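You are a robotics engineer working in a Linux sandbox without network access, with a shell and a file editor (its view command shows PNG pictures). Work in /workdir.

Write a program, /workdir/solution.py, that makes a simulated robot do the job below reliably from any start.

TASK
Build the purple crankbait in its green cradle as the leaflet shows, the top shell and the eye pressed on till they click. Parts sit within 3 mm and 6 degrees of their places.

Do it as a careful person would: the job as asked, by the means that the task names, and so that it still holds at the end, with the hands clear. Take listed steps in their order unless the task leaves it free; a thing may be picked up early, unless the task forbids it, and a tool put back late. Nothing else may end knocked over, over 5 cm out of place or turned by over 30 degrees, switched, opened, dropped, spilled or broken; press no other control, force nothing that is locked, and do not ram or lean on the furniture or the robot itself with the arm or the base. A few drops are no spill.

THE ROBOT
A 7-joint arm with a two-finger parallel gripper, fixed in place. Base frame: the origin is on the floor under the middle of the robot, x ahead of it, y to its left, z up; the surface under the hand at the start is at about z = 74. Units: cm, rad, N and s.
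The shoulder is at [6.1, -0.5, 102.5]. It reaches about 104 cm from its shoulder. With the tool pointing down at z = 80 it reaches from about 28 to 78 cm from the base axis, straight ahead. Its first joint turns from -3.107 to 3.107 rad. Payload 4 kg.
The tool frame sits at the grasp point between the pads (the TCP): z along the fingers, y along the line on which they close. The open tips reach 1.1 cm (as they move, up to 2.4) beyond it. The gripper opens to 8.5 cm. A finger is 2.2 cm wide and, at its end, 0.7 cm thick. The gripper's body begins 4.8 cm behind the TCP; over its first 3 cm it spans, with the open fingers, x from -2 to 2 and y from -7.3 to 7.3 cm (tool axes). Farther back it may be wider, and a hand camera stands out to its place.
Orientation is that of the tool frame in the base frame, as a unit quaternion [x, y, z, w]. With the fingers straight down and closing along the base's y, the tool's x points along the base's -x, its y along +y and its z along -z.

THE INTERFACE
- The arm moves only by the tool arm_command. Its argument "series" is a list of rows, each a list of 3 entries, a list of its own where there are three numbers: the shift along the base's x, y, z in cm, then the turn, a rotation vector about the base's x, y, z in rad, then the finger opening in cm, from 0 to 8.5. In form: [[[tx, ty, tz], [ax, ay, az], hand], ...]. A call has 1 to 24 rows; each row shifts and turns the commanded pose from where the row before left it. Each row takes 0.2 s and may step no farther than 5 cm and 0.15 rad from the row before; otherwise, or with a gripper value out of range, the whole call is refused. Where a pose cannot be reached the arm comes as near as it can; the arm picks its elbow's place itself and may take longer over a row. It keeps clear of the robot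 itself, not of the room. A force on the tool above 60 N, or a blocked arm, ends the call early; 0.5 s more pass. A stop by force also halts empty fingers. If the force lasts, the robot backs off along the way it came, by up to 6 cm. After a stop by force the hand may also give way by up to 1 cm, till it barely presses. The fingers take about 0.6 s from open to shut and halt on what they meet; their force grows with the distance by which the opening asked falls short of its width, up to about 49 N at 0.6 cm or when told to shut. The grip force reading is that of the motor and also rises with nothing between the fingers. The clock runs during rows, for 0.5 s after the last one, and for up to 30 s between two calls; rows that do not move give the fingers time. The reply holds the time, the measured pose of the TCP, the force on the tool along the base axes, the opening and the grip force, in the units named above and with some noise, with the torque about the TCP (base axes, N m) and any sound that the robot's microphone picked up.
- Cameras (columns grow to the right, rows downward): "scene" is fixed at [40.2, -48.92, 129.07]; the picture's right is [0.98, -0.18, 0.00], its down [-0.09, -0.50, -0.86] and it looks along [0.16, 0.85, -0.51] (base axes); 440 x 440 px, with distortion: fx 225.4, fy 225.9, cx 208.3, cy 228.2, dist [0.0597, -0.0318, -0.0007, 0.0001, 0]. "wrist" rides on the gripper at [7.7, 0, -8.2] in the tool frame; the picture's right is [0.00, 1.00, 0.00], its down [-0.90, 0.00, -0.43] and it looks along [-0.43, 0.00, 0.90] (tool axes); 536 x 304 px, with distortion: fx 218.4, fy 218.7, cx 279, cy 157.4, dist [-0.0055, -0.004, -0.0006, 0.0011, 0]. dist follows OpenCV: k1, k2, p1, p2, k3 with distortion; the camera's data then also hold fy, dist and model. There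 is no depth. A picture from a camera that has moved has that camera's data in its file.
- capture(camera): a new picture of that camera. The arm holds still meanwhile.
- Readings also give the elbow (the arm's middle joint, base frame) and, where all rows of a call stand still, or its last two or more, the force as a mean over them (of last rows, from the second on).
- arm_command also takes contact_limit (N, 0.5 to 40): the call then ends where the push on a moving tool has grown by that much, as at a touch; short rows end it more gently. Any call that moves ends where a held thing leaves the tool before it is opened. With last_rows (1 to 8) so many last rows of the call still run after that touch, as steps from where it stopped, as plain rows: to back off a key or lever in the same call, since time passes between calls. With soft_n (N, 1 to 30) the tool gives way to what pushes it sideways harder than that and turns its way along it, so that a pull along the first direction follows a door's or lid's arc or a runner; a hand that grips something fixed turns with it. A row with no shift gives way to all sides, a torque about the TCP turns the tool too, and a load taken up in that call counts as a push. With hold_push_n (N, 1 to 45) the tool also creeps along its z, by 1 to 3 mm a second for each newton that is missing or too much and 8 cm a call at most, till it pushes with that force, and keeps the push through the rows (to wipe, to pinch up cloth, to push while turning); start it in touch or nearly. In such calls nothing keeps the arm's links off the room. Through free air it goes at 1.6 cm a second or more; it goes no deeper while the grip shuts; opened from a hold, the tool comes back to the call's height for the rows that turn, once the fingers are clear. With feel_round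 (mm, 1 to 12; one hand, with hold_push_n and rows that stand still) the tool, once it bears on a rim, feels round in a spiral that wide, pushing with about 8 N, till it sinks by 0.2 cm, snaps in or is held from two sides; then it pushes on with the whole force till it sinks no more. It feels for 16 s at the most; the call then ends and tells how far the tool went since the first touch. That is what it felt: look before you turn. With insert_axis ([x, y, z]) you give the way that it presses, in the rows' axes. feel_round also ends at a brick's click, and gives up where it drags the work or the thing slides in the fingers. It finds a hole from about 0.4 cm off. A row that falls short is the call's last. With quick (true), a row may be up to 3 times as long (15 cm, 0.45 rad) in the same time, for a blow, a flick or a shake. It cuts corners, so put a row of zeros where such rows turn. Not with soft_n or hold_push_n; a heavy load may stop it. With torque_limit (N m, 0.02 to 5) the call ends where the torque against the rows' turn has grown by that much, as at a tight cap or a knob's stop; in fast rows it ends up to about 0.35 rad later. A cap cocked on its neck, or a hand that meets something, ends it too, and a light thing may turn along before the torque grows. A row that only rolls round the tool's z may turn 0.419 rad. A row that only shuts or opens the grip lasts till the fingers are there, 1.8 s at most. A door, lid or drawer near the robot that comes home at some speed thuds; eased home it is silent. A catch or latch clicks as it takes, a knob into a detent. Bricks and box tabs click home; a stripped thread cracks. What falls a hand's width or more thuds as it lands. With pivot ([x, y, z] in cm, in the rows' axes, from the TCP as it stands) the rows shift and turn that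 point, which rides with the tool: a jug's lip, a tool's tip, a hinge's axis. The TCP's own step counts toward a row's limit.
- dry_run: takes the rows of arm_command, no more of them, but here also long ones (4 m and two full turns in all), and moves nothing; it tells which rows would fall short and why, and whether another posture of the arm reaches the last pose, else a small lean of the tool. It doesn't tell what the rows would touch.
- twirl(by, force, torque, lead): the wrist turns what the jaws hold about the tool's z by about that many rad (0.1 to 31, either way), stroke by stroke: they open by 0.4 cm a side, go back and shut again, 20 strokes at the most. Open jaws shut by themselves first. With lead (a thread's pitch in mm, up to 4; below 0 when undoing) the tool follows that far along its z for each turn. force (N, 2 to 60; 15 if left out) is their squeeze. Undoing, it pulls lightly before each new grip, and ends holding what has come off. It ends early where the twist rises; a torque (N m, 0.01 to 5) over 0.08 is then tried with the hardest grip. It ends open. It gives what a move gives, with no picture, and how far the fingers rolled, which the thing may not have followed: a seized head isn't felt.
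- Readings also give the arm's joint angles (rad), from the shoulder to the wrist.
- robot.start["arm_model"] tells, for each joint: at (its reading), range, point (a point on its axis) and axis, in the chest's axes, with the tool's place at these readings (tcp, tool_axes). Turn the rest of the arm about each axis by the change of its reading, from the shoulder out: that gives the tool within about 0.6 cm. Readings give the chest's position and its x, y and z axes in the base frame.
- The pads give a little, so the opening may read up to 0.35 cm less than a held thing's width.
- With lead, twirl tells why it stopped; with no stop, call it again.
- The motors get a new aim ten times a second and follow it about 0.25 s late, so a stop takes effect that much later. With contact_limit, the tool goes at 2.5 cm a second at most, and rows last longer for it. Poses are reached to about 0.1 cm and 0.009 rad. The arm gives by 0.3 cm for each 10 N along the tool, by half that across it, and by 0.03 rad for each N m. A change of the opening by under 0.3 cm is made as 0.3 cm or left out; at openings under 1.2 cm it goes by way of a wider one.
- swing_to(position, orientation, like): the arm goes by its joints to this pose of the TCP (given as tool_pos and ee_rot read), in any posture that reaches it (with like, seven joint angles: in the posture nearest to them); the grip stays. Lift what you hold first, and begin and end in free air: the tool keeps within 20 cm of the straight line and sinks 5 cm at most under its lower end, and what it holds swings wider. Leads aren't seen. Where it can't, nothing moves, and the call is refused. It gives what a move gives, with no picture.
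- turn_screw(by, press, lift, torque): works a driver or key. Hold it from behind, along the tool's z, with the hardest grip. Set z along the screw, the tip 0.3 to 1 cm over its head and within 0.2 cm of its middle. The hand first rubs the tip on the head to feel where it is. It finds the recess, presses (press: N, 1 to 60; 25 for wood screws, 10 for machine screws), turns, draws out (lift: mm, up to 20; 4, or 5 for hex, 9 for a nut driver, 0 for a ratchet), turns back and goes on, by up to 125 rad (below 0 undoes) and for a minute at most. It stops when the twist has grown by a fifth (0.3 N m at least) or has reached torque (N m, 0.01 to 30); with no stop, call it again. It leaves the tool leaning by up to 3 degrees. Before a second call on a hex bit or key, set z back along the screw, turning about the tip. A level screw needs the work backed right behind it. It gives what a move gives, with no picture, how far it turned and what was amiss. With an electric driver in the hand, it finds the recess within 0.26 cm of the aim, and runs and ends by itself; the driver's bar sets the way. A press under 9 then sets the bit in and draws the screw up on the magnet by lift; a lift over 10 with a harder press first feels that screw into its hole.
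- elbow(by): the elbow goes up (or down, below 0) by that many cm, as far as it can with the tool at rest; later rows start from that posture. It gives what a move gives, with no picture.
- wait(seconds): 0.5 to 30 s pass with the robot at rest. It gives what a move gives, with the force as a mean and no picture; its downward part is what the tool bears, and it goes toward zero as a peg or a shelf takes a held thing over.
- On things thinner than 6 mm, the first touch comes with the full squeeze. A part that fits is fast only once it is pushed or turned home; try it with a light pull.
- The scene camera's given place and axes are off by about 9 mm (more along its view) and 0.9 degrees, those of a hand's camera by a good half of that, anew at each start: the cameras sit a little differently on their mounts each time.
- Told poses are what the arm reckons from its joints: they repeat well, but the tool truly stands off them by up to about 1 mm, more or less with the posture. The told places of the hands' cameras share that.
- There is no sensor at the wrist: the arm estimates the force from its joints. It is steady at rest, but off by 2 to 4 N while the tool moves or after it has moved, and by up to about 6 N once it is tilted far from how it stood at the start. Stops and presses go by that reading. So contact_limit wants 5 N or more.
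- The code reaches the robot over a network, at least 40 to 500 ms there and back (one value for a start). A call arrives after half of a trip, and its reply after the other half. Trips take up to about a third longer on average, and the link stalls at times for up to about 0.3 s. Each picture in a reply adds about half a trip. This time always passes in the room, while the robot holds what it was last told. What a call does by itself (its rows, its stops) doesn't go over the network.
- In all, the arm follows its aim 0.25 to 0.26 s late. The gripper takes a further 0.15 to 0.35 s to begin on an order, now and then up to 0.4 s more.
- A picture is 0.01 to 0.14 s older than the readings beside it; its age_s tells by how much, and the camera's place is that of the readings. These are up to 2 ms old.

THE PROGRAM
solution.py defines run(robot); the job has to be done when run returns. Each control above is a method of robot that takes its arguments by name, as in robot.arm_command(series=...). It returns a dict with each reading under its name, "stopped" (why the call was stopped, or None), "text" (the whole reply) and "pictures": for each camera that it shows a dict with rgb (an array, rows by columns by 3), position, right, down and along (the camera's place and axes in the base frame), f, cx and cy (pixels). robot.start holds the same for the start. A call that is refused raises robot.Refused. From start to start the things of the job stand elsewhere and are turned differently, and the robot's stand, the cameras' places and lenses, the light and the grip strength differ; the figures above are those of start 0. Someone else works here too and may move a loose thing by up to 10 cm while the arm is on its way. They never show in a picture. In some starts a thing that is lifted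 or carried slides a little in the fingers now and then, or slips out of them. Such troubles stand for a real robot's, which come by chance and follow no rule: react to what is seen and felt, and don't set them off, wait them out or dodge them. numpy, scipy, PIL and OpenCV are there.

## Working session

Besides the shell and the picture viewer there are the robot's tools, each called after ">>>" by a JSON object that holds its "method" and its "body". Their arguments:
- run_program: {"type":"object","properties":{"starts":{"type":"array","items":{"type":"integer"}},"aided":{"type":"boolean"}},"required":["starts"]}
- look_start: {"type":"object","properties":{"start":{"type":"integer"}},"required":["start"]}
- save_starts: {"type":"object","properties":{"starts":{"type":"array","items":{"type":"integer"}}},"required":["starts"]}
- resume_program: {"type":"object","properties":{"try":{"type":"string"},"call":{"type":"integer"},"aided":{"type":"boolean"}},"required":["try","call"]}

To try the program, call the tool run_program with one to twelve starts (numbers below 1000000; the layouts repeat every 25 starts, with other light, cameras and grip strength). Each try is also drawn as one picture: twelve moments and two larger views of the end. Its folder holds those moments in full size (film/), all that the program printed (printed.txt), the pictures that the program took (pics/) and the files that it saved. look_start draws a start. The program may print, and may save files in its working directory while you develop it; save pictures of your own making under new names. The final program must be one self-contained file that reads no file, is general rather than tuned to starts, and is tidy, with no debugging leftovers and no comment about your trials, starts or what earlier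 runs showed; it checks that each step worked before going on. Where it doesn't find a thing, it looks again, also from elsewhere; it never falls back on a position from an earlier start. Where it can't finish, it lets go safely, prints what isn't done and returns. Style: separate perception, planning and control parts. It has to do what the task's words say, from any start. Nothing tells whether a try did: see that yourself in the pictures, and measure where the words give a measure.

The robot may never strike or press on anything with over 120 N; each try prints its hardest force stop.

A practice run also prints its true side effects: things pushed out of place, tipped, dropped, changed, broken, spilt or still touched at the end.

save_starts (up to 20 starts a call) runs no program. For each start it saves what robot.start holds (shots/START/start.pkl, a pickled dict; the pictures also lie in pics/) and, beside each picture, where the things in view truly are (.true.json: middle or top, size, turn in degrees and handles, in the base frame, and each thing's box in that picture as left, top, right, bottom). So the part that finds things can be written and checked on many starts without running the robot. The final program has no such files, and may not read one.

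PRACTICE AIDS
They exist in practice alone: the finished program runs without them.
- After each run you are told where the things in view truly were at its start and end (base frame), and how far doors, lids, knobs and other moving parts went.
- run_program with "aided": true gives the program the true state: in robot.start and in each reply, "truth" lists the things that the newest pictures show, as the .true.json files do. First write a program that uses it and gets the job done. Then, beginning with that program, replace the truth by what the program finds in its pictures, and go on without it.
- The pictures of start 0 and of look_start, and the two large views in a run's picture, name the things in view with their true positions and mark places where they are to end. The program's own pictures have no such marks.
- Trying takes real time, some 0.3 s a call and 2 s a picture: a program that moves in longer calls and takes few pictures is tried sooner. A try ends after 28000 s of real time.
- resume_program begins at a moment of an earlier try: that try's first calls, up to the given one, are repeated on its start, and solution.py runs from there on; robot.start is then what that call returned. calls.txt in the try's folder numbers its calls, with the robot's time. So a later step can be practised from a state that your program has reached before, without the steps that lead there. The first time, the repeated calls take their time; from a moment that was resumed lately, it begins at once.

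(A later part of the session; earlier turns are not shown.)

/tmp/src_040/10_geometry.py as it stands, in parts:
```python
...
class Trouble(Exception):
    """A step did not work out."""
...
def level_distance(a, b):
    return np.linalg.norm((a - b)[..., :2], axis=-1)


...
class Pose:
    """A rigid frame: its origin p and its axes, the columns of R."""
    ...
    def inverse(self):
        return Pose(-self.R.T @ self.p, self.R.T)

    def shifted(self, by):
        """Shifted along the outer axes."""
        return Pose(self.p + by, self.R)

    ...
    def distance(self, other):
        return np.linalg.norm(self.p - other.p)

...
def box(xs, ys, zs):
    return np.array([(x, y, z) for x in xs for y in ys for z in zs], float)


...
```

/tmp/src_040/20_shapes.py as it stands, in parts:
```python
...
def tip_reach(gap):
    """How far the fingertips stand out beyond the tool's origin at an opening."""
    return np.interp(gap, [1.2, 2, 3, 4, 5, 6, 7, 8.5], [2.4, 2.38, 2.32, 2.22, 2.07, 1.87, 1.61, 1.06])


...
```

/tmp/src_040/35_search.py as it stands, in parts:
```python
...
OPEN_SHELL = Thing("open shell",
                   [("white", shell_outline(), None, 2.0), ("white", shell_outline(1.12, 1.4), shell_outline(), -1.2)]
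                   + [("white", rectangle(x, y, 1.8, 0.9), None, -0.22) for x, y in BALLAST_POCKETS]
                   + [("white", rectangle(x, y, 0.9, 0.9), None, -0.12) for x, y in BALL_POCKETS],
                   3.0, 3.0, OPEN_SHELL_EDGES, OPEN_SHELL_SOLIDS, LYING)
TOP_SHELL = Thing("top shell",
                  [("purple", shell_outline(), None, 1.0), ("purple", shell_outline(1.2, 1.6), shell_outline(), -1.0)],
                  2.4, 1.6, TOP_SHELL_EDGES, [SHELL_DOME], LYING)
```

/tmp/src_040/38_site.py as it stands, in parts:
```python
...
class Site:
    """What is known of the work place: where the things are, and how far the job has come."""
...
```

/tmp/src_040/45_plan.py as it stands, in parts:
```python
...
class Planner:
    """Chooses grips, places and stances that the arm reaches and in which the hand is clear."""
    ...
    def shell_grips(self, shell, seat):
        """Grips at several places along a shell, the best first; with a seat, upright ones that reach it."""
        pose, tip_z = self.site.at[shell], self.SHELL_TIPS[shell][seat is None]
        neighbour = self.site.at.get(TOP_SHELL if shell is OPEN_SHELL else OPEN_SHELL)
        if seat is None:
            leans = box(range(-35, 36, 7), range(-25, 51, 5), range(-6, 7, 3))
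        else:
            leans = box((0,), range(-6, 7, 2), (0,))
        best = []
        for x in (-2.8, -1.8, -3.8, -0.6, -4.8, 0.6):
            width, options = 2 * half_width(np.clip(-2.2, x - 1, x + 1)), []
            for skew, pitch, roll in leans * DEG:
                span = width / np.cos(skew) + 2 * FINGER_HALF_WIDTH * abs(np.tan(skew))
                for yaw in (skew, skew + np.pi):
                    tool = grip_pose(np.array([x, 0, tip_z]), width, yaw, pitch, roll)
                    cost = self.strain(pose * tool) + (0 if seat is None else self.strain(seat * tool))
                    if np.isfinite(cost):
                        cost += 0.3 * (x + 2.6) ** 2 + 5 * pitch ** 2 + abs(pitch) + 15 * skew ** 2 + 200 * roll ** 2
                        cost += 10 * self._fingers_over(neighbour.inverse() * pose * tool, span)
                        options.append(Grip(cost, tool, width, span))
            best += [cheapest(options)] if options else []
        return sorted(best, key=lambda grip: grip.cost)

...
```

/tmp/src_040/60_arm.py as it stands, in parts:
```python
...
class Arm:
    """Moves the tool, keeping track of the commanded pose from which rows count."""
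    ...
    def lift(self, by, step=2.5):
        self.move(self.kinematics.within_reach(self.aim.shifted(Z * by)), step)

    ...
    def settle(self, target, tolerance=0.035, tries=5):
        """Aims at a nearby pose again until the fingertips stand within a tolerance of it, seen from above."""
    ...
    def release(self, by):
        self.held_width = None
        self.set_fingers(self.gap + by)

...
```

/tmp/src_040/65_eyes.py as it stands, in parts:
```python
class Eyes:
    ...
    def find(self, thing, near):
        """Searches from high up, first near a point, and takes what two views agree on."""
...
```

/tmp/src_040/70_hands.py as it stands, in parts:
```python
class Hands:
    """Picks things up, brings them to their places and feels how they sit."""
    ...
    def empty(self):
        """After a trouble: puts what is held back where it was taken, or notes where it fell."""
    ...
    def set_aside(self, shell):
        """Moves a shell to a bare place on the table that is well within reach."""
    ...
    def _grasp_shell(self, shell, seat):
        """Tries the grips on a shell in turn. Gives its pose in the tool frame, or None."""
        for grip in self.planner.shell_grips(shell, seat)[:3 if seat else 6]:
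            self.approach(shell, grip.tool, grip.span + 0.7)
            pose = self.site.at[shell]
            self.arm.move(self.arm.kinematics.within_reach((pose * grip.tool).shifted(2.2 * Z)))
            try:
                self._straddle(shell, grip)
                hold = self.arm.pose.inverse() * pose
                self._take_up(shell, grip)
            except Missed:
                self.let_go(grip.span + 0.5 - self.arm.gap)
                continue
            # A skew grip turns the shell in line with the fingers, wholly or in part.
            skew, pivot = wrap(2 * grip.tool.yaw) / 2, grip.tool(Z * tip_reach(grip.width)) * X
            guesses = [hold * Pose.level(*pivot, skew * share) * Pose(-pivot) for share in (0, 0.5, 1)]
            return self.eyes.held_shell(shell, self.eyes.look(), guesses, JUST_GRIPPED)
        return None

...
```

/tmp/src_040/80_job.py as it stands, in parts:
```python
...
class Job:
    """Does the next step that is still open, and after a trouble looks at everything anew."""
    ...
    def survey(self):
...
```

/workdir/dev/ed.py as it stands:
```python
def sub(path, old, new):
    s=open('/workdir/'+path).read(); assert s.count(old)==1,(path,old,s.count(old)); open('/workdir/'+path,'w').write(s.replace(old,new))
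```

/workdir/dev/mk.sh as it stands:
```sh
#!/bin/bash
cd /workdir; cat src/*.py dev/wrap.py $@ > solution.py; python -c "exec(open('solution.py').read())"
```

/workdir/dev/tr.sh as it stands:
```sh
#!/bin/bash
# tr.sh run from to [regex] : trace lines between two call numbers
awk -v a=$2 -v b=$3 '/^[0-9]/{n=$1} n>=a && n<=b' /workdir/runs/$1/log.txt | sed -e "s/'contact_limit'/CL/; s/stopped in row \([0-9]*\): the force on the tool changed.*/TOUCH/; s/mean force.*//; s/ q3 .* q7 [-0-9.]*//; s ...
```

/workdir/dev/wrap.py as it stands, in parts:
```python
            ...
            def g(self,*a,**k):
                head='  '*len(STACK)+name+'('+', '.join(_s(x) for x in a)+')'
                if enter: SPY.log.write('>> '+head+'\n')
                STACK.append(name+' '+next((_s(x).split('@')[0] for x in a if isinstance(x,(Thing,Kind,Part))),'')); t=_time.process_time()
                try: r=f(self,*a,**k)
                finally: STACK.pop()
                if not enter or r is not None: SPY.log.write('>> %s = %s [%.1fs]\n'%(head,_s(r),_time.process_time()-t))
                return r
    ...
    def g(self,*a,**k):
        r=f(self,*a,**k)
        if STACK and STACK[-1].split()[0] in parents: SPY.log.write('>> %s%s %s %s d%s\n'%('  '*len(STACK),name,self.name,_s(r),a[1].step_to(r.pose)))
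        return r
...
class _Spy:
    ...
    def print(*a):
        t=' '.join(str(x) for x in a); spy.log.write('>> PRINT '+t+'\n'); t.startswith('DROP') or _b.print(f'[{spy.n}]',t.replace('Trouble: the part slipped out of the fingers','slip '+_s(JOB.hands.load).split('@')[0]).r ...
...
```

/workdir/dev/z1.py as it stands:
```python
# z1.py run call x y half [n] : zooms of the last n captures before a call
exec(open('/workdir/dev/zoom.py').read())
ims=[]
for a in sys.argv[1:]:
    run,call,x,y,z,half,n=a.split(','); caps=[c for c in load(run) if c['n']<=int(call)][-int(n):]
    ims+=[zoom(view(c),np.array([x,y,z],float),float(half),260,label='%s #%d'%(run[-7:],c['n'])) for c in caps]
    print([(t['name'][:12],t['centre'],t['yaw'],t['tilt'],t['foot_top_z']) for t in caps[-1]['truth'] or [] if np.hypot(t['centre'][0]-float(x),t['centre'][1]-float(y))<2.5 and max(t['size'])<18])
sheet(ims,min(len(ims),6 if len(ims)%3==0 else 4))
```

```bash
cd /workdir && python - <<'E'
exec(open('/workdir/dev/ed.py').read())
sub('src/45_plan.py',"""        if seat is None:
            leans = box(range(-35, 36, 7), range(-25, 51, 5), range(-6, 7, 3))
        else:
            leans = box((0,), range(-6, 7, 2), (0,))
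        best = []
        for x in (-2.8, -1.8, -3.8, -0.6, -4.8, 0.6):
""","""        places, leans = [-2.8, -1.8, -3.8, -0.6, -4.8, 0.6], box((0,), range(-6, 7, 2), (0,))
        if seat is None:
            # Toward its narrow ends there is room for a finger even where the shell lies against a wall.
            places, leans = places + [3.5, 6.2, -6.2], box(range(-35, 36, 7), range(-25, 51, 5), range(-6, 7, 3))
        best = []
        for x in places:
""")
sub('src/70_hands.py',"[:3 if seat else 6]","[:3 if seat else None]")
E
cat > dev/o_tail.py <<'E'

_sg=Planner.shell_grips
def _build(self):
    self.survey()
    site,hands,arm,planner,eyes=self.site,self.hands,self.arm,self.planner,self.eyes
    for shell,x in [(TOP_SHELL,None)]+[(s,x) for s in (TOP_SHELL,OPEN_SHELL) for x in (3.5,6.2,-6.2)]:
      try:
        hands.empty(); eyes.find(shell,site.at[shell].p)
        if x is not None: Planner.shell_grips=lambda s,a,b:[g for g in _sg(s,a,b) if abs(g.tool(Z*tip_reach(g.width))[0]-x)<0.2]
        hands.set_aside(shell); g=site.at[shell]; eyes.find(shell,g.p); print(shell.name,x,'ok %.2f'%level_distance(g.p,site.at[shell].p))
      except Trouble as e: print(shell.name,x,e)
Job.build=_build
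Site.undone=lambda self:['x']
E
dev/mk.sh dev/o_tail.py
```

```text
(no output)
```

>>> {"method": "run_program", "body": {"starts": [120,145], "aided": true}}

```text
start 120: the program ran to its end; ended at 481 s after 296 calls; force stops 0; side effects: none; picture: runs/041_start120/film.png
truly, at the start (base frame, cm): lure cradle middle [38.8, -47.9, 75.2], turned 166.0 degrees; open lure shell middle [56.0, -16.3, 76.1], turned -20.0 degrees; rattle ball middle [18.7, -56.4, 76.5], turned -42.0 degrees; rattle ball middle [15.3, -60.1, 76.5], turned -42.0 degrees; rattle ball middle [11.9, -63.8, 76.5], turned -42.0 degrees; lead ballast middle [27.7, -64.6, 76.7], turned -42.0 degrees; lead ballast middle [24.3, -68.3, 76.7], turned -42.0 degrees; brass swivel middle [22.8, -60.1, 76.5], turned -42.0 degrees; brass swivel middle [19.4, -63.8, 76.5], turned -42.0 degrees; brass swivel middle [16.0, -67.5, 76.5], turned -42.0 degrees; diving lip middle [20.8, -73.9, 77.2], turned -42.0 degrees; top lure shell middle [62.0, -31.7, 76.5], turned -143.0 degrees; crankbait eye middle [10.9, -68.2, 76.3], turned -132.0 degrees; fittings board middle [19.9, -65.7, 75.2], turned -132.0 degrees
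truly, at the end (base frame, cm): lure cradle middle [38.8, -47.9, 75.2], turned 166.0 degrees; open lure shell middle [33.3, -26.5, 75.0], turned 106.0 degrees; rattle ball middle [18.7, -56.4, 76.5], turned -42.0 degrees; rattle ball middle [15.3, -60.1, 76.5], turned -42.0 degrees; rattle ball middle [11.9, -63.8, 76.5], turned -42.0 degrees; lead ballast middle [27.7, -64.6, 76.7], turned -42.0 degrees; lead ballast middle [24.3, -68.3, 76.7], turned -42.0 degrees; brass swivel middle [22.8, -60.1, 76.5], turned -42.0 degrees; brass swivel middle [19.4, -63.8, 76.5], turned -42.0 degrees; brass swivel middle [16.0, -67.5, 76.5], turned -42.0 degrees; diving lip middle [20.8, -73.9, 77.2], turned -42.0 degrees; top lure shell middle [15.6, -50.3, 74.7], turned -126.0 degrees; crankbait eye middle [10.9, -68.2, 76.3], turned -132.0 degrees; shell board middle [56.6, -28.0, 75.3], turned -133.0 degrees; fittings board middle [19.9, -65.7, 75.2], turned -132.0 degrees
[136] top shell None ok 0.25; [164] top shell 3.5 ok 0.22; [192] top shell 6.2 ok 0.33; [208] top shell -6.2 the part slipped out of the fingers; [240] open shell 3.5 ok 0.07; [268] open shell 6.2 ok 0.11; [296] open shell -6.2 ok 0.06; [296] Not done: x.;

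start 145: the program ran to its end; ended at 493 s after 285 calls; force stops 0; side effects: none; picture: runs/041_start145/film.png
truly, at the start (base frame, cm): lure cradle middle [38.8, -47.9, 75.2], turned 166.0 degrees; open lure shell middle [56.0, -16.3, 76.1], turned -20.0 degrees; lead ballast middle [27.7, -64.6, 76.7], turned -42.0 degrees; lead ballast middle [24.3, -68.3, 76.7], turned -42.0 degrees; brass swivel middle [16.0, -67.5, 76.5], turned -42.0 degrees; diving lip middle [20.8, -73.9, 77.2], turned -42.0 degrees; top lure shell middle [62.0, -31.7, 76.5], turned -143.0 degrees; shell board middle [56.3, -27.6, 75.3], turned -133.0 degrees; crankbait leaflet middle [60.8, -68.3, 87.3], turned -137.0 degrees
truly, at the end (base frame, cm): lure cradle middle [38.8, -47.9, 75.2], turned 166.0 degrees; open lure shell middle [33.3, -26.5, 75.0], turned -74.0 degrees; rattle ball middle [18.7, -56.4, 76.5], turned -42.0 degrees; rattle ball middle [15.3, -60.1, 76.5], turned -42.0 degrees; rattle ball middle [11.9, -63.8, 76.5], turned -42.0 degrees; lead ballast middle [27.7, -64.6, 76.7], turned -42.0 degrees; lead ballast middle [24.3, -68.3, 76.7], turned -42.0 degrees; brass swivel middle [22.8, -60.1, 76.5], turned -42.0 degrees; brass swivel middle [19.4, -63.8, 76.5], turned -42.0 degrees; brass swivel middle [16.0, -67.5, 76.5], turned -42.0 degrees; diving lip middle [20.8, -73.9, 77.2], turned -42.0 degrees; top lure shell middle [20.9, -34.9, 74.7], turned -127.0 degrees; crankbait eye middle [10.9, -68.2, 76.3], turned -132.0 degrees; shell board middle [56.3, -27.6, 75.3], turned -133.0 degrees; fittings board middle [19.9, -65.7, 75.2], turned -132.0 degrees
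[117] top shell None ok 0.24; [145] top shell 3.5 ok 0.13; [173] top shell 6.2 ok 0.31; [201] top shell -6.2 ok 0.22; [229] open shell 3.5 ok 0.10; [257] open shell 6.2 ok 0.11; [285] open shell -6.2 ok 0.06; [285] Not done: x.;
```

```bash
cd /workdir && rm -rf /tmp/src_042 && cp -r src /tmp/src_042 && dev/mk.sh dev/o_drop.py
```

```text
(no output)
```

>>> {"method": "run_program", "body": {"starts": [124,101,105,108,113,117,118,122], "aided": true}}

```text
start 124: the program ran to its end; ended at 2559 s after 1258 calls; force stops 0; side effects: none; picture: runs/042_start124/film.png
truly, at the start (base frame, cm): lure cradle middle [59.4, 17.1, 75.2], turned 36.0 degrees; open lure shell middle [47.1, 42.1, 76.5], turned 135.0 degrees; rattle ball middle [58.5, -4.1, 76.5], turned -2.0 degrees; rattle ball middle [58.3, -9.1, 76.5], turned -2.0 degrees; rattle ball middle [58.1, -14.1, 76.5], turned -2.0 degrees; brass swivel middle [64.0, -4.3, 76.5], turned -2.0 degrees; brass swivel middle [63.7, -14.3, 76.5], turned -2.0 degrees; diving lip middle [71.5, -16.1, 77.2], turned -2.0 degrees; top lure shell middle [59.1, 46.5, 76.5], turned -86.0 degrees; crankbait eye middle [60.2, -18.2, 76.3], turned -92.0 degrees; towel tray middle [43.5, -55.7, 75.1], turned -90.0 degrees; fittings board middle [65.5, -10.4, 75.2], turned -92.0 degrees
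truly, at the end (base frame, cm): lure cradle middle [59.4, 17.1, 75.2], turned 36.0 degrees; open lure shell middle [59.6, 17.1, 76.7], turned 37.0 degrees; brass swivel middle [52.9, 12.4, 77.2], turned -143.0 degrees; brass swivel middle [60.2, 14.6, 77.2], turned -53.0 degrees; brass swivel middle [66.2, 21.9, 77.2], turned 37.0 degrees; diving lip middle [55.0, 10.2, 77.2], turned -99.0 degrees; top lure shell middle [59.6, 17.1, 77.9], turned 36.0 degrees; crankbait eye middle [54.5, 13.6, 78.6], turned 178.0 degrees; fittings board middle [65.5, -10.4, 75.2], turned -92.0 degrees; shell board middle [55.8, 43.1, 75.3], turned -80.0 degrees; crankbait leaflet middle [89.8, 19.5, 87.3], turned -92.0 degrees
[44] slip open shell; [140] slip ballast; [291] slip rattle ball; [356] slip swivel; [515] slip swivel; [618] slip swivel; [692] slip diving lip; [786] slip top shell; [949] slip eye; [1017] the fingers shut to 0.84 cm on a part 1.30 cm wide; [1126] the fingers shut to 0.81 cm on a part 1.30 cm wide; [1258] The crankbait is built.;

start 101: the program ran to its end; ended at 2674 s after 1709 calls; force stops 0; side effects: none; picture: runs/042_start101/film.png
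truly, at the start (base frame, cm): lure cradle middle [53.8, -5.3, 75.2], turned -73.0 degrees; open lure shell middle [54.2, 26.3, 76.7], turned -110.0 degrees; rattle ball middle [51.2, -29.6, 76.5], turned 8.0 degrees; rattle ball middle [52.0, -34.6, 76.5], turned 8.0 degrees; rattle ball middle [52.7, -39.5, 76.5], turned 8.0 degrees; lead ballast middle [63.3, -27.8, 76.7], turned 8.0 degrees; lead ballast middle [64.0, -32.8, 76.7], turned 8.0 degrees; brass swivel middle [56.7, -28.8, 76.5], turned 8.0 degrees; brass swivel middle [57.4, -33.8, 76.5], turned 8.0 degrees; brass swivel middle [58.1, -38.7, 76.5], turned 8.0 degrees; diving lip middle [66.2, -39.1, 77.2], turned 8.0 degrees; top lure shell middle [62.6, 27.5, 76.4], turned 67.0 degrees; crankbait eye middle [55.4, -43.1, 76.3], turned -82.0 degrees; fittings board middle [59.2, -34.5, 75.2], turned -82.0 degrees; crankbait leaflet middle [85.5, -16.9, 87.3], turned -86.0 degrees
truly, at the end (base frame, cm): lure cradle middle [53.8, -5.3, 75.2], turned -73.0 degrees; open lure shell middle [54.0, -5.3, 76.7], turned -73.0 degrees; brass swivel middle [51.7, 2.5, 77.2], turned 109.0 degrees; brass swivel middle [51.5, -5.0, 77.2], turned -163.0 degrees; brass swivel middle [56.4, -13.1, 77.2], turned -73.0 degrees; diving lip middle [48.9, 1.4, 77.2], turned 153.0 degrees; top lure shell middle [54.0, -5.3, 77.9], turned -73.0 degrees; crankbait eye middle [52.3, 0.6, 78.6], turned -18.0 degrees; shell board middle [58.5, 22.8, 75.3], turned -107.0 degrees; crankbait leaflet middle [85.5, -16.9, 87.3], turned -86.0 degrees; fittings board middle [59.2, -34.5, 75.2], turned -82.0 degrees
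[44] slip open shell; [112] slip ballast; [176] slip ballast; [347] slip swivel; [447] slip swivel; [552] slip diving lip; [657] slip top shell; [760] the arm fell short of a pose; [762] the arm fell short of a pose; [868] the top shell cannot be gripped; [974] the top shell cannot be gripped; [1080] the top shell cannot be gripped; [1186] the top shell cannot be gripped; [1427] slip eye; [1708] The crankbait is built.;

start 105: the program ran to its end; ended at 3232 s after 1640 calls; force stops 0; side effects: none; picture: runs/042_start105/film.png
truly, at the start (base frame, cm): lure cradle middle [42.4, -49.1, 75.2], turned -31.0 degrees; open lure shell middle [78.3, -30.1, 76.7], turned -144.0 degrees; diving lip middle [28.1, -73.3, 77.2], turned -29.0 degrees; top lure shell middle [81.9, -37.5, 76.5], turned -149.0 degrees; shell board middle [81.0, -33.7, 75.3], turned -144.0 degrees
truly, at the end (base frame, cm): lure cradle middle [42.4, -49.1, 75.2], turned -31.0 degrees; open lure shell middle [42.6, -49.2, 76.7], turned -32.0 degrees; brass swivel middle [35.6, -44.8, 77.2], turned 148.0 degrees; brass swivel middle [40.5, -50.5, 77.2], turned -121.0 degrees; diving lip middle [34.3, -47.5, 77.2], turned -168.0 degrees; top lure shell middle [42.6, -49.2, 77.9], turned -31.0 degrees; crankbait eye middle [34.5, -48.5, 75.7], turned 45.0 degrees; crankbait leaflet middle [63.7, -67.6, 87.3], turned -133.0 degrees; fittings board middle [25.4, -65.6, 75.2], turned -119.0 degrees; shell board middle [81.7, -34.8, 75.3], turned -145.0 degrees
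[46] slip open shell; [82] the open shell is not where it was; [132] slip open shell; [233] slip ballast; [280] slip rattle ball; [466] slip swivel; [536] slip diving lip; [663] slip top shell; [757] slip eye; [823] the eye lies where it cannot be gripped; [879] the eye lies where it cannot be gripped; [943] the eye lies where it cannot be gripped; [1007] the eye lies where it cannot be gripped; [1071] the eye lies where it cannot be gripped; [1135] the eye lies where it cannot be gripped; [1199] the eye lies where it cannot be gripped; [1263] the eye lies where it cannot be gripped; [1327] the eye lies where it cannot be gripped; [1383] the eye lies where it cannot be gripped; [1447] the eye lies where it cannot be gripped; [1511] the eye lies where it cannot be gripped; [1575] the eye lies where it cannot be gripped; [1639] the eye cannot be brought into its seat; [1640] Not done: one eye is not in its seat; the eye is not pressed in.;

start 108: the program ran to its end; ended at 1555 s after 874 calls; force stops 0; side effects: none; picture: runs/042_start108/film.png
truly, at the start (base frame, cm): lure cradle middle [56.4, -7.1, 75.2], turned 160.0 degrees; open lure shell middle [51.3, 19.6, 76.1], turned 178.0 degrees; rattle ball middle [45.2, -37.1, 76.5], turned 28.0 degrees; rattle ball middle [47.6, -41.5, 76.5], turned 28.0 degrees; rattle ball middle [49.9, -45.9, 76.5], turned 28.0 degrees; lead ballast middle [55.9, -31.3, 76.7], turned 28.0 degrees; lead ballast middle [58.3, -35.7, 76.7], turned 28.0 degrees; brass swivel middle [50.1, -34.5, 76.5], turned 28.0 degrees; brass swivel middle [52.4, -38.9, 76.5], turned 28.0 degrees; brass swivel middle [54.8, -43.3, 76.5], turned 28.0 degrees; diving lip middle [62.4, -40.9, 77.2], turned 28.0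 degrees; top lure shell middle [65.1, 17.9, 76.5], turned -97.0 degrees; crankbait eye middle [53.7, -48.4, 76.3], turned -62.0 degrees; fittings board middle [54.4, -39.0, 75.2], turned -62.0 degrees; crankbait leaflet middle [84.1, -4.1, 87.3], turned -91.0 degrees
truly, at the end (base frame, cm): lure cradle middle [56.4, -7.1, 75.2], turned 159.0 degrees; open lure shell middle [56.6, -7.0, 76.7], turned 159.0 degrees; brass swivel middle [64.3, -10.1, 77.2], turned -21.0 degrees; brass swivel middle [58.4, -5.3, 77.2], turned 68.0 degrees; brass swivel middle [49.0, -4.1, 77.2], turned 159.0 degrees; diving lip middle [65.0, -7.1, 77.2], turned 24.0 degrees; top lure shell middle [56.6, -7.0, 77.9], turned 159.0 degrees; crankbait eye middle [62.4, -9.4, 78.6], turned 173.0 degrees; crankbait leaflet middle [84.1, -4.1, 87.3], turned -91.0 degrees; shell board middle [60.2, 18.5, 75.3], turned -97.0 degrees; fittings board middle [54.4, -38.9, 75.2], turned -62.0 degrees
[77] slip ballast; [135] slip ballast; [193] slip ballast; [256] slip rattle ball; [370] slip swivel; [476] slip swivel; [552] slip diving lip; [653] slip top shell; [722] slip eye; [874] The crankbait is built.;

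start 113: the program ran to its end; ended at 2058 s after 1103 calls; force stops 0; side effects: none; picture: runs/042_start113/film.png
truly, at the start (base frame, cm): lure cradle middle [38.5, 57.3, 75.2], turned 126.0 degrees; open lure shell middle [8.7, 81.9, 76.6], turned 70.0 degrees; rattle ball middle [48.2, 38.8, 76.5], turned 36.0 degrees; rattle ball middle [51.1, 34.8, 76.5], turned 36.0 degrees; rattle ball middle [54.1, 30.7, 76.5], turned 36.0 degrees; lead ballast middle [58.1, 45.9, 76.7], turned 36.0 degrees; brass swivel middle [52.7, 42.0, 76.5], turned 36.0 degrees; brass swivel middle [55.6, 38.0, 76.5], turned 36.0 degrees; diving lip middle [65.8, 37.3, 77.2], turned 36.0 degrees; top lure shell middle [22.5, 83.5, 76.5], turned -71.0 degrees; crankbait eye middle [58.2, 28.7, 76.3], turned -54.0 degrees; fittings board middle [57.6, 38.1, 75.2], turned -54.0 degrees
truly, at the end (base frame, cm): lure cradle middle [38.5, 57.3, 75.2], turned 126.0 degrees; diving lip middle [29.6, 45.8, 76.1], turned -14.0 degrees; top lure shell middle [22.7, 51.3, 76.2], turned 120.0 degrees; crankbait eye middle [58.2, 28.8, 76.3], turned -54.0 degrees; towel tray middle [77.2, -8.6, 75.1], turned -45.0 degrees; fittings board middle [57.5, 38.2, 75.2], turned -54.0 degrees
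[42] slip open shell; [78] slip open shell; [267] slip swivel; [385] slip diving lip; [481] slip top shell; [525] slip top shell; [570] the open shell was not found; [591] the open shell was not found; [612] the open shell was not found; [633] the open shell was not found; [654] the open shell was not found; [675] the open shell was not found; [696] the open shell was not found; [717] the open shell was not found; [738] the open shell was not found; [759] the open shell was not found; [780] the open shell was not found; [801] the open shell was not found; [822] the open shell was not found; [843] the open shell was not found; [864] the open shell was not found; [885] the open shell was not found; [906] the open shell was not found; [927] the open shell was not found; [948] the open shell was not found; [969] the open shell was not found; [990] the open shell was not found; [1011] the open shell was not found; [1032] the open shell was not found; [1053] the open shell was not found; [1053] Not done: one eye is not in its seat; the top shell is not pressed on; the eye is not pressed in.;

start 117: the program ran to its end; ended at 1641 s after 841 calls; force stops 0; side effects: none; picture: runs/042_start117/film.png
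truly, at the start (base frame, cm): lure cradle middle [27.9, -61.4, 75.2], turned -88.0 degrees; open lure shell middle [58.6, -50.7, 76.4], turned 141.0 degrees; rattle ball middle [14.9, -56.0, 76.5], turned -93.0 degrees; rattle ball middle [9.9, -55.8, 76.5], turned -93.0 degrees; rattle ball middle [4.9, -55.6, 76.5], turned -93.0 degrees; lead ballast middle [14.4, -68.2, 76.7], turned -93.0 degrees; lead ballast middle [9.4, -68.0, 76.7], turned -93.0 degrees; brass swivel middle [14.7, -61.5, 76.5], turned -93.0 degrees; brass swivel middle [9.7, -61.3, 76.5], turned -93.0 degrees; brass swivel middle [4.7, -61.1, 76.5], turned -93.0 degrees; diving lip middle [2.8, -68.9, 77.2], turned -93.0 degrees; top lure shell middle [59.2, -66.4, 76.5], turned -174.0 degrees; crankbait eye middle [0.8, -57.6, 76.3], turned 177.0 degrees; fittings board middle [8.6, -62.9, 75.2], turned 177.0 degrees
truly, at the end (base frame, cm): lure cradle middle [27.9, -61.4, 75.2], turned -88.0 degrees; open lure shell middle [28.1, -61.6, 76.7], turned -88.0 degrees; brass swivel middle [27.9, -53.4, 77.2], turned 92.0 degrees; brass swivel middle [25.7, -60.6, 77.2], turned -177.0 degrees; brass swivel middle [28.4, -69.7, 77.2], turned -88.0 degrees; diving lip middle [24.9, -53.8, 77.2], turned 138.0 degrees; top lure shell middle [28.1, -61.6, 77.9], turned -88.0 degrees; crankbait eye middle [28.0, -55.4, 78.6], turned 84.0 degrees; fittings board middle [7.7, -62.9, 75.2], turned 178.0 degrees; crankbait leaflet middle [34.0, -86.5, 87.3], turned 180.0 degrees; shell board middle [56.5, -60.4, 75.3], turned -173.0 degrees
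[100] slip ballast; [198] slip rattle ball; [262] slip rattle ball; [380] slip swivel; [430] the fingers shut to 0.77 cm on a part 3.02 cm wide; [524] slip diving lip; [593] slip top shell; [678] slip eye; [724] the fingers do not get down beside the eye; [841] The crankbait is built.;

start 118: the program ran to its end; ended at 2135 s after 1093 calls; force stops 0; side effects: none; picture: runs/042_start118/film.png
truly, at the start (base frame, cm): lure cradle middle [62.5, 6.5, 75.2], turned 2.0 degrees; open lure shell middle [50.2, 22.6, 76.1], turned -162.0 degrees; rattle ball middle [54.0, -14.7, 76.5], turned -1.0 degrees; rattle ball middle [53.9, -19.7, 76.5], turned -1.0 degrees; rattle ball middle [53.7, -24.7, 76.5], turned -1.0 degrees; lead ballast middle [66.2, -15.0, 76.7], turned -1.0 degrees; lead ballast middle [66.1, -20.0, 76.7], turned -1.0 degrees; brass swivel middle [59.5, -14.9, 76.5], turned -1.0 degrees; brass swivel middle [59.4, -19.9, 76.5], turned -1.0 degrees; brass swivel middle [59.3, -24.9, 76.5], turned -1.0 degrees; diving lip middle [67.1, -26.6, 77.2], turned -1.0 degrees; top lure shell middle [61.9, 33.4, 76.5], turned -69.0 degrees; crankbait eye middle [55.8, -28.8, 76.3], turned -91.0 degrees; fittings board middle [61.0, -20.9, 75.2], turned -91.0 degrees; crankbait leaflet middle [86.8, 2.9, 87.3], turned -90.0 degrees
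truly, at the end (base frame, cm): lure cradle middle [62.5, 6.5, 75.2], turned 2.0 degrees; open lure shell middle [62.6, 6.4, 76.7], turned 2.0 degrees; brass swivel middle [54.4, 6.2, 77.2], turned -177.0 degrees; brass swivel middle [61.7, 4.1, 77.2], turned -87.0 degrees; diving lip middle [54.9, 3.1, 77.2], turned -131.0 degrees; top lure shell middle [62.6, 6.4, 77.9], turned 3.0 degrees; crankbait eye middle [56.4, 6.3, 78.6], turned 109.0 degrees; crankbait leaflet middle [86.8, 2.9, 87.3], turned -90.0 degrees; shell board middle [57.2, 31.6, 75.3], turned -69.0 degrees; fittings board middle [61.0, -21.0, 75.2], turned -92.0 degrees
[50] slip open shell; [125] slip ballast; [221] slip ballast; [260] slip ballast; [406] slip rattle ball; [513] slip swivel; [619] slip swivel; [723] slip diving lip; [831] slip top shell; [990] slip eye; [1093] The crankbait is built.;

start 122: the program ran to its end; ended at 1577 s after 795 calls; force stops 0; side effects: none; picture: runs/042_start122/film.png
truly, at the start (base frame, cm): lure cradle middle [60.1, 0.8, 75.2], turned -23.0 degrees; open lure shell middle [51.8, 42.6, 76.1], turned -144.0 degrees; rattle ball middle [51.9, -18.7, 76.5], turned -3.0 degrees; rattle ball middle [51.6, -23.7, 76.5], turned -3.0 degrees; rattle ball middle [51.4, -28.7, 76.5], turned -3.0 degrees; lead ballast middle [64.0, -19.3, 76.7], turned -3.0 degrees; lead ballast middle [63.8, -24.3, 76.7], turned -3.0 degrees; brass swivel middle [57.4, -19.0, 76.5], turned -3.0 degrees; brass swivel middle [57.1, -24.0, 76.5], turned -3.0 degrees; brass swivel middle [56.9, -29.0, 76.5], turned -3.0 degrees; diving lip middle [64.7, -30.9, 77.2], turned -3.0 degrees; top lure shell middle [47.8, 27.0, 75.9], turned 164.0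 degrees; crankbait eye middle [53.4, -32.8, 76.3], turned -93.0 degrees; fittings board middle [58.8, -25.1, 75.2], turned -93.0 degrees
truly, at the end (base frame, cm): lure cradle middle [60.1, 0.8, 75.2], turned -24.0 degrees; open lure shell middle [60.3, 0.9, 76.7], turned -24.0 degrees; brass swivel middle [53.0, 4.4, 77.2], turned 156.0 degrees; brass swivel middle [58.5, -0.7, 77.2], turned -114.0 degrees; brass swivel middle [67.8, -2.5, 77.2], turned -24.0 degrees; diving lip middle [52.0, 1.4, 77.2], turned -159.0 degrees; top lure shell middle [60.3, 0.9, 77.9], turned -24.0 degrees; crankbait eye middle [54.7, 3.6, 78.6], turned 112.0 degrees; crankbait leaflet middle [86.1, 4.7, 87.3], turned -90.0 degrees; shell board middle [57.0, 31.6, 75.3], turned -113.0 degrees; fittings board middle [58.8, -25.0, 75.2], turned -93.0 degrees
[175] slip rattle ball; [275] slip swivel; [352] slip swivel; [446] slip diving lip; [516] slip top shell; [670] slip eye; [795] The crankbait is built.;
```

```bash
cd /workdir && dev/tr.sh 042_start113 478 552 "." 150 | grep -v "capture\|swing\|candidates\|_bears\|fittings board" | tail -62
```

```text
509 {d: [0.0, 0.0, 0.0], g: 4.12} p[22.55, 66.38, 76.18] F[-0.9, -0.1, 0.4] gap 5.17/43.4 
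510 {d: [0.0, 0.0, 1.5], g: 4.12} p[22.56, 66.38, 77.56] F[0.0, -0.1, -1.6] gap 5.17/44.2 
fit top shell Fit(0.87 219 [22.67 63.6 75.48] y-88 p0 r0) d[-0.05 0.05 -0.05 -0. 0.01 0.01]
fit top shell Fit(0.87 219 [22.67 63.6 75.48] y-88 p0 r0) d[-0.05 0.05 -0.05 -0. 0.01 0.01]
fit top shell Fit(0.87 219 [22.67 63.6 75.48] y-88 p0 r0) d[-0.05 0.05 -0.05 -0. 0.01 0.01]
held_shell(top shell, ., ., .) = [-2.76 0.03 2.11] y179 p0 r180 
_grasp_shell(top shell, [38.75 57.48 77.26] y126 p0 r0) = [-2.76 0.03 2.11] y179 p0 r180 
512 {d: [0.0, 0.0, 5.94], g: 4.12} p[22.56, 66.33, 83.45] F[0.1, -1.0, -1.8] gap 5.17/43.8 
513 {d: [11.2, -12.16, 0.01], g: 4.12} p[33.82, 54.23, 83.55] F[-2.5, -1.1, -1.5] gap 5.08/41.2 
514 {d: [-0.02, -0.01, -0.64], g: 4.12} p[33.69, 54.21, 82.9] F[-0.3, -1.5, -1.6] gap 5.08/40.9 
fit top shell Fit(0.92 221 [32.1 56.38 80.53] y126 p0 r2) d[-0.08 -0.01 -0.27 0.04 -0.01 -0. ]
held_shell(top shell, ., .) = [-2.68 0.02 2.38] y179 p-0 r-178 
fit open shell Fit(0.94 234 [38.69 57.58 77.27] y126 p0 r0) d[ 0.12 -0.01 0.01 0. -0. -0. ]
track(open shell, ., .) = True 
bring(open shell, ., [-2.76 0.03 2.11] y179 p0 r180) = [-2.68 0.02 2.38] y179 p-0 r-178 
516 {d: [6.45, 1.17, -0.23], g: 4.12} p[40.14, 55.39, 82.59] F[-0.6, -0.7, -1.9] gap 5.08/41.1 
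517 {d: [0.01, -0.0, -1.59], g: 4.12} p[40.14, 55.36, 81.07] F[0.0, 0.1, -0.8] gap 5.08/41.2 
fit top shell Fit(0.90 221 [38.65 57.56 78.68] y126 p-0 r-0) d[-0.01 -0. 0.01 -0. 0. 0. ]
held_shell(top shell, ., .) = [-2.67 0.02 2.37] y179 p-0 r-178 
519 {d: [0.02, 0.05, -0.21], g: 4.12} p[40.22, 55.43, 80.89] F[-0.1, -0.1, -0.1] gap 5.08/41.1 
520 {d: [-0.01, -0.0, -0.01], g: 4.12} p[40.19, 55.41, 80.87] F[0.0, -0.8, -0.6] gap 5.08/41.3 
521 {CL: 6.0, d: [0.0, 0.0, -1.91], g: 4.12} p[40.22, 55.49, 80.34] F[0.9, -0.5, 1.2] gap 5.08/40.6 TOUCH
_touch_down([40.2 55.42 79.64] y-54 p0 r-178, 1.20) = 0.70 
522 {d: [-0.01, -0.01, 0.5], g: 4.12} p[40.17, 55.37, 80.81] F[-0.4, -0.7, -0.3] gap 5.08/40.5 
523 {d: [0.01, 0.03, 0.01], g: 4.12} p[40.21, 55.45, 80.94] F[0.8, -0.7, -0.9] gap 5.08/41.6 
524 {CL: 6.0, d: [-0.0, 0.01, -1.93], g: 4.12} p[40.22, 55.46, 80.35] F[-0.6, -0.3, 0.9] gap 5.08/40.9 TOUCH
_touch_down([40.21 55.48 79.64] y-54 p0 r-178, 1.20) = 0.71 
525 {d: [-0.03, -0.09, 0.49], g: 4.12} p[40.19, 55.39, 80.81] F[0.1, 0.1, 0.6] gap 4.07/0.5 stopped in row 1: the held thing left the tool; the comman
PRINT Trouble: the part slipped out of the fingers
526 {d: [0.0, 0.0, 0.0], g: 5.07} p[40.17, 55.41, 80.81] F[0.3, 0.5, 0.2] gap 5.08/0.1 
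527 {d: [0.0, 0.0, 3.0], g: 5.07} p[40.26, 55.41, 83.83] F[-0.1, -0.2, -0.3] gap 5.08/0.1 
survey()
find(top shell, [40.25 55.43 75.6 ])
528 {d: [0.0, 0.0, 3.19], g: 5.07} p[40.18, 55.32, 87.04] F[-0.9, -0.2, 0.0] gap 5.08/0.0 
530 {d: [0.0, 0.0, 0.0], g: 8.5} p[35.49, 47.79, 100.99] F[-0.2, -1.2, -0.3] gap 8.48/0.0 
fit top shell Fit(0.10 259 [40.18 55.63 75.14] y-87 p-4 r-4) d[-0.21 -0.07 -0.46 -0.07 0.09 0.03]
fit top shell Fit(0.96 515 [38.73 57.63 77.15] y127 p1 r-1) d[ 0. 0.03 0.04 0.01 -0. -0. ]
set_aside(top shell)
537 {d: [0.01, -0.03, -4.26], g: 5.84} p[41.61, 53.72, 82.79] F[-0.7, -0.8, -1.7] gap 5.88/0.1 
fit top shell Fit(0.97 226 [38.76 57.52 77.47] y126 p0 r0) d[-0.1 0.04 0.32 0.02 0.01 -0. ]
track(top shell, .) = True 
539 {d: [-1.17, 1.52, -1.46], g: 5.84} p[40.41, 55.19, 81.32] F[-0.3, -1.5, -0.3] gap 5.88/0.2 
540 {CL: 6.0, d: [0.0, 0.02, -2.2], g: 5.84} p[40.36, 55.23, 78.97] F[-0.3, -0.1, -0.3] gap 5.88/0.0 
541 {d: [0.0, 0.0, 0.0], g: 4.12} p[40.39, 55.23, 79.05] F[-0.1, 0.2, 0.3] gap 5.19/44.8 
542 {d: [-0.0, 0.0, 1.5], g: 4.12} p[40.43, 55.25, 80.56] F[-0.5, -0.4, -2.6] gap 5.19/44.7 
fit top shell Fit(0.95 218 [38.75 57.55 79.06] y126 p0 r0) d[ 0.06 0.06 -0. 0. -0. -0. ]
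fit top shell Fit(0.95 218 [38.75 57.55 79.06] y126 p0 r0) d[ 0.06 0.06 -0. 0. -0. -0. ]
fit top shell Fit(0.95 218 [38.75 57.55 79.06] y126 p0 r0) d[ 0.06 0.06 -0. 0. -0. -0. ]
held_shell(top shell, ., ., .) = [2.85 0.02 1.5 ] y0 p-0 r-180 
_grasp_shell(top shell, None) = [2.85 0.02 1.5 ] y0 p-0 r-180 [2.5s]
bare_spot(., [40.43 55.25 80.56] y127 p-0 r-180, [-2.84 0.01 1.52] y0 p-0 r180) = [22.76 51.33 74. ] y120 p0 r0 
544 {d: [0.0, 0.0, 2.9], g: 4.12} p[40.39, 55.23, 83.48] F[-0.7, -0.7, -3.9] gap 5.19/44.6 
545 {d: [-16.23, -6.38, 0.0], g: 4.12} p[24.21, 48.81, 83.41] F[-0.5, -0.1, -2.5] gap 5.19/44.6 
546 {d: [-0.0, 0.02, -3.96], g: 4.12} p[24.18, 48.83, 79.53] F[-1.1, -0.2, -1.2] gap 5.19/44.4 
fit top shell Fit(0.91 219 [22.76 51.27 77.99] y120 p-0 r-0) d[-0.01 -0. -0.02 -0. 0. -0. ]
held_shell(top shell, ., .) = [2.84 0.02 1.51] y0 p-0 r-180 
548 {d: [0.0, 0.02, -1.99], g: 4.12} p[24.25, 48.91, 77.54] F[-0.3, -0.2, -2.5] gap 5.19/45.4 
549 {CL: 6.0, d: [-0.01, -0.01, -3.0], g: 4.12} p[24.2, 48.94, 77.26] F[-0.8, -2.0, -0.7] gap 5.19/45.0 TOUCH
550 {d: [0.0, 0.0, 0.0], g: 6.49} p[24.21, 48.92, 77.26] F[-0.3, -2.2, -0.4] gap 6.52/0.1 
551 {d: [0.0, 0.0, 3.0], g: 6.49} p[24.21, 48.86, 80.32] F[0.2, -0.6, -1.1] gap 6.52/0.0 
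find(open shell, [38.69 57.58 77.26])
552 {d: [0.0, 0.0, 6.72], g: 6.49} p[24.2, 48.89, 86.98] F[-0.9, 0.0, -1.3] gap 6.52/0.0 
```

```bash
cd /workdir && python - <<'E'
exec(open('/workdir/dev/ed.py').read())
sub('src/45_plan.py',"""        places, leans = [-2.8""","""        if shell is TOP_SHELL and self.site.shell_seated and pose.distance(neighbour) < 3:
            # The fingers must not take the open shell along.
            tip_z = np.clip(self.site.face_z + 0.15 - pose.p[2], tip_z, 0.3)
        places, leans = [-2.8""")
E
python dev/z1.py 042_start105,823,34.5,-48.5,75.7,5,3 042_start101,760,62,27,76,14,3; dev/tr.sh 042_start101 655 790 "^[a-zA-Z_]|TOUCH|_grasp|fit top|stopped|short" 190
```

```text
[('diving lip', [34.3, -47.5, 77.2], -168.0, 0, [75.2, 79.2])]
[]
PRINT DROP top shell [53.9 6.7 83.5]
PRINT Trouble: the part slipped out of the fingers
survey()
find(top shell, [53.84 6.66 75.6 ])
fit top shell Fit(0.22 260 [53.63 6.5 75.96] y69 p-23 r7) d[-0.28 0.14 0.33 0.11 0.29 0.01]
candidates(., [53.84 6.66 74. ], 40) = Fit(0.95 258 [57.67 9.85 74.17] y-15 p0 r-12) Fit(0.38 259 [50.86 12.15 75.61] y153 p4 r23) Fit(0.31 259 [62.95 9.28 74.52] y-3 p2 r-17) 
fit top shell Fit(0.94 521 [57.59 9.83 74.36] y-15 p-1 r-13) d[-0.07 -0.08 0.18 -0.02 0.01 0. ]
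set_aside(top shell)
fit top shell Fit(0.87 236 [57.5 9.73 74.58] y-15 p-1 r-15) d[-0.06 -0.16 0.19 -0.05 0.01 0. ]
track(top shell, .) = True 
672 {CL: 6.0, d: [0.01, -0.01, -2.2], g: 5.84} p[54.99, 10.94, 77.97] F[0.0, -0.8, 1.4] gap 5.83/0.1 TOUCH
675 {CL: 6.0, d: [-0.01, -0.06, -2.1], g: 5.34} p[54.91, 10.9, 78.01] F[-1.1, 0.3, 1.2] gap 5.33/0.0 TOUCH
fit top shell Fit(0.88 239 [57.45 9.73 74.51] y-15 p-2 r-16) d[-0.05 0.01 -0.08 -0.01 0. -0. ]
track(top shell, .) = True 
683 {CL: 6.0, d: [-0.01, 0.01, -2.21], g: 5.84} p[55.88, 10.68, 77.94] F[-2.2, -0.7, 3.0] gap 5.92/0.0 TOUCH
686 {CL: 6.0, d: [0.02, -0.04, -2.17], g: 5.34} p[55.87, 10.65, 78.0] F[-2.0, -1.2, 2.9] gap 5.33/0.0 TOUCH
fit top shell Fit(0.88 216 [57.48 9.75 74.58] y-15 p-1 r-16) d[ 0.03 0. 0.08 -0. -0.01 0. ]
track(top shell, .) = True 
694 {CL: 6.0, d: [-0.01, -0.02, -2.2], g: 5.8} p[53.92, 11.22, 77.95] F[-2.0, -1.2, 2.8] gap 5.92/0.0 TOUCH
697 {CL: 6.0, d: [0.03, -0.04, -2.07], g: 5.3} p[54.0, 11.17, 77.97] F[-1.1, -0.9, 3.4] gap 5.33/0.2 TOUCH
fit top shell Fit(0.87 252 [57.42 9.71 74.51] y-15 p-2 r-16) d[-0.05 -0.04 -0.08 0. 0. -0. ]
track(top shell, .) = True 
705 {CL: 6.0, d: [-0.01, 0.0, -2.21], g: 5.82} p[57.06, 10.3, 77.92] F[0.6, -0.8, 2.1] gap 5.92/0.0 TOUCH
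708 {CL: 6.0, d: [-0.04, -0.01, -2.2], g: 5.32} p[57.04, 10.3, 77.96] F[-0.7, 0.0, 1.7] gap 5.33/0.0 TOUCH
fit top shell Fit(0.87 202 [57.52 9.73 74.57] y-15 p-1 r-15) d[ 0.09 0.03 0.07 0.01 -0.01 -0. ]
track(top shell, .) = True 
716 {CL: 6.0, d: [0.01, -0.0, -2.17], g: 5.64} p[52.98, 11.49, 77.96] F[-1.6, -0.7, 1.5] gap 5.63/0.1 TOUCH
719 {CL: 6.0, d: [0.05, -0.06, -2.06], g: 5.14} p[53.0, 11.45, 77.98] F[-1.5, -1.4, 2.5] gap 5.11/0.0 TOUCH
fit top shell Fit(0.86 255 [57.51 9.74 74.6 ] y-15 p-1 r-15) d[-0.01 -0. 0.03 0. -0. 0. ]
track(top shell, .) = True 
727 {CL: 6.0, d: [-0.0, 0.01, -2.2], g: 5.69} p[58.24, 9.97, 77.92] F[-1.2, -0.6, 1.8] gap 5.72/0.1 TOUCH
730 {CL: 6.0, d: [-0.02, 0.02, -2.11], g: 5.19} p[58.23, 9.97, 77.94] F[-1.1, -0.3, 1.8] gap 5.24/0.0 TOUCH
fit top shell Fit(0.91 176 [57.48 9.71 74.59] y-15 p-1 r-16) d[-0.02 -0.03 -0.02 -0.01 0. -0. ]
track(top shell, .) = True 
738 {CL: 6.0, d: [-0.01, 0.01, -2.19], g: 5.27} p[51.74, 11.8, 77.6] F[-0.5, 0.5, 1.1] gap 5.24/0.1 TOUCH
741 {CL: 6.0, d: [-0.06, -0.02, -1.62], g: 4.77} p[51.65, 11.81, 77.64] F[0.0, 0.5, 1.0] gap 4.84/0.1 TOUCH
fit top shell Fit(0.92 245 [57.38 9.76 74.56] y-15 p-1 r-15) d[-0.1 0.03 -0.03 0.01 0. 0. ]
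track(top shell, .) = True 
749 {CL: 6.0, d: [-0.01, -0.0, -2.21], g: 5.03} p[60.95, 9.29, 77.96] F[-0.9, -1.1, 3.0] gap 5.11/0.0 TOUCH
752 {CL: 6.0, d: [-0.04, -0.0, -2.16], g: 4.53} p[60.94, 9.33, 78.01] F[-1.5, -0.4, 1.9] gap 4.52/0.0 TOUCH
fit top shell Fit(0.92 231 [57.39 9.78 74.52] y-15 p-1 r-16) d[-0. 0.03 -0.03 -0.01 -0. -0. ]
track(top shell, .) = True 
PRINT Trouble: the arm fell short of a pose
survey()
find(top shell, [57.39 9.78 74.52])
PRINT Trouble: the arm fell short of a pose
survey()
find(top shell, [57.39 9.78 74.52])
fit top shell Fit(0.97 258 [57.64 9.67 74.27] y-16 p-0 r-12) d[ 0.28 0.03 -0.24 0.06 -0.02 -0.02]
fit top shell Fit(0.95 517 [57.57 9.69 74.61] y-16 p-1 r-14) d[-0.07 -0.08 0.33 -0.03 0.01 0.01]
set_aside(top shell)
fit top shell Fit(0.87 235 [57.49 9.68 74.58] y-16 p-1 r-15) d[-0.07 -0.02 -0.03 -0.02 0.01 -0. ]
track(top shell, .) = True 
775 {CL: 6.0, d: [0.01, 0.01, -2.19], g: 5.84} p[54.94, 10.89, 77.91] F[-2.2, -1.2, 3.2] gap 5.83/0.0 TOUCH
778 {CL: 6.0, d: [0.01, -0.03, -2.07], g: 5.34} p[54.91, 10.89, 78.0] F[-2.3, -0.9, 2.1] gap 5.33/0.1 TOUCH
fit top shell Fit(0.90 241 [57.5 9.66 74.58] y-16 p-1 r-15) d[ 0.02 -0.02 0. -0. -0. 0. ]
track(top shell, .) = True 
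786 {CL: 6.0, d: [0.01, 0.01, -2.19], g: 5.84} p[55.88, 10.59, 77.89] F[-1.4, 0.4, 3.6] gap 5.92/0.0 TOUCH
789 {CL: 6.0, d: [0.05, -0.03, -2.06], g: 5.34} p[55.92, 10.62, 77.97] F[-0.9, 0.9, 1.6] gap 5.33/0.0 TOUCH
```

View /tmp/v/a.png

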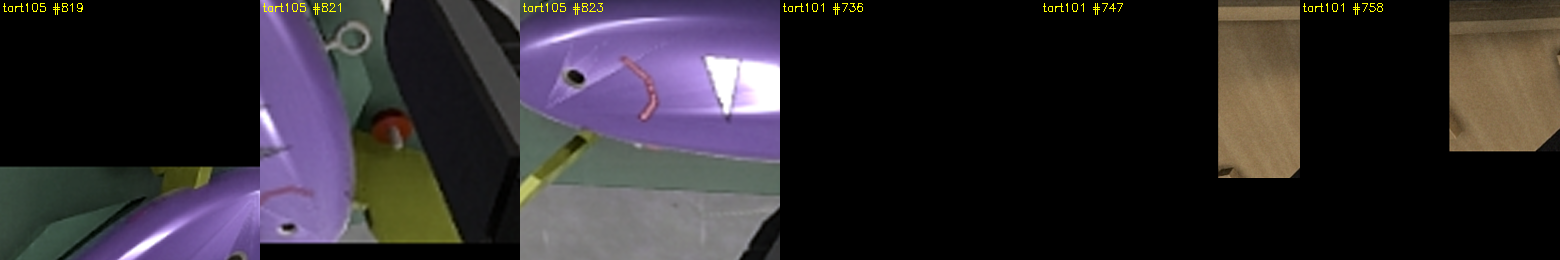

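```bash
cd /workdir && cat > dev/o_top.py <<'E'

_lower=Hands.lower; _n=[]
def _l(self,goal,hold,start,shifts,low):
    if self.load is TOP_SHELL and len(_n)<3:
        _n.append(1)
        if len(_n)==1: _lower(self,goal,hold,start,shifts,low)
        else: self.arm.settle((goal*Pose((0,0.3*(len(_n)-2),0))*hold.inverse()).shifted(Z*3)); self.arm.lift(-1.8)
        self.arm.release(1.0); raise Trouble('dropped')
    return _lower(self,goal,hold,start,shifts,low)
Hands.lower=_l
Arm.wait=lambda self,s: None
E
dev/mk.sh dev/o_top.py; dev/tr.sh 042_start101 757 762 "." 220
```

```text
757 {d: [-0.0, 0.0, -6.75], g: 3.93} p[61.62, 9.15, 80.21] F[0.4, -1.4, -0.7] gap 3.92/0.0 
758 capture #148
fit top shell Fit(0.92 231 [57.39 9.78 74.52] y-15 p-1 r-16) d[-0. 0.03 -0.03 -0.01 -0. -0. ]
track(top shell, .) = True 
759 {d: [1.93, -0.49, -1.83], g: 3.93} p[63.85, 8.89, 79.03] F[0.8, 1.3, 7.1] gap 4.03/1.6 
760 {d: [0.0, 0.0, 0.0], g: 3.93} p[63.87, 8.93, 78.97] F[0.8, 1.4, 7.2] gap 4.03/2.1 
PRINT Trouble: the arm fell short of a pose
survey()
find(top shell, [57.39 9.78 74.52])
761 {d: [0.0, -0.0, 8.03], g: 3.93} p[63.54, 8.64, 86.52] F[0.3, -0.8, 0.6] gap 3.92/0.2 
762 {d: [0.0, 0.0, 0.0], g: 3.93} p[63.54, 8.65, 86.48] F[0.4, -0.6, 0.7] gap 3.92/0.2 
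PRINT Trouble: the arm fell short of a pose
survey()
find(top shell, [57.39 9.78 74.52])
```

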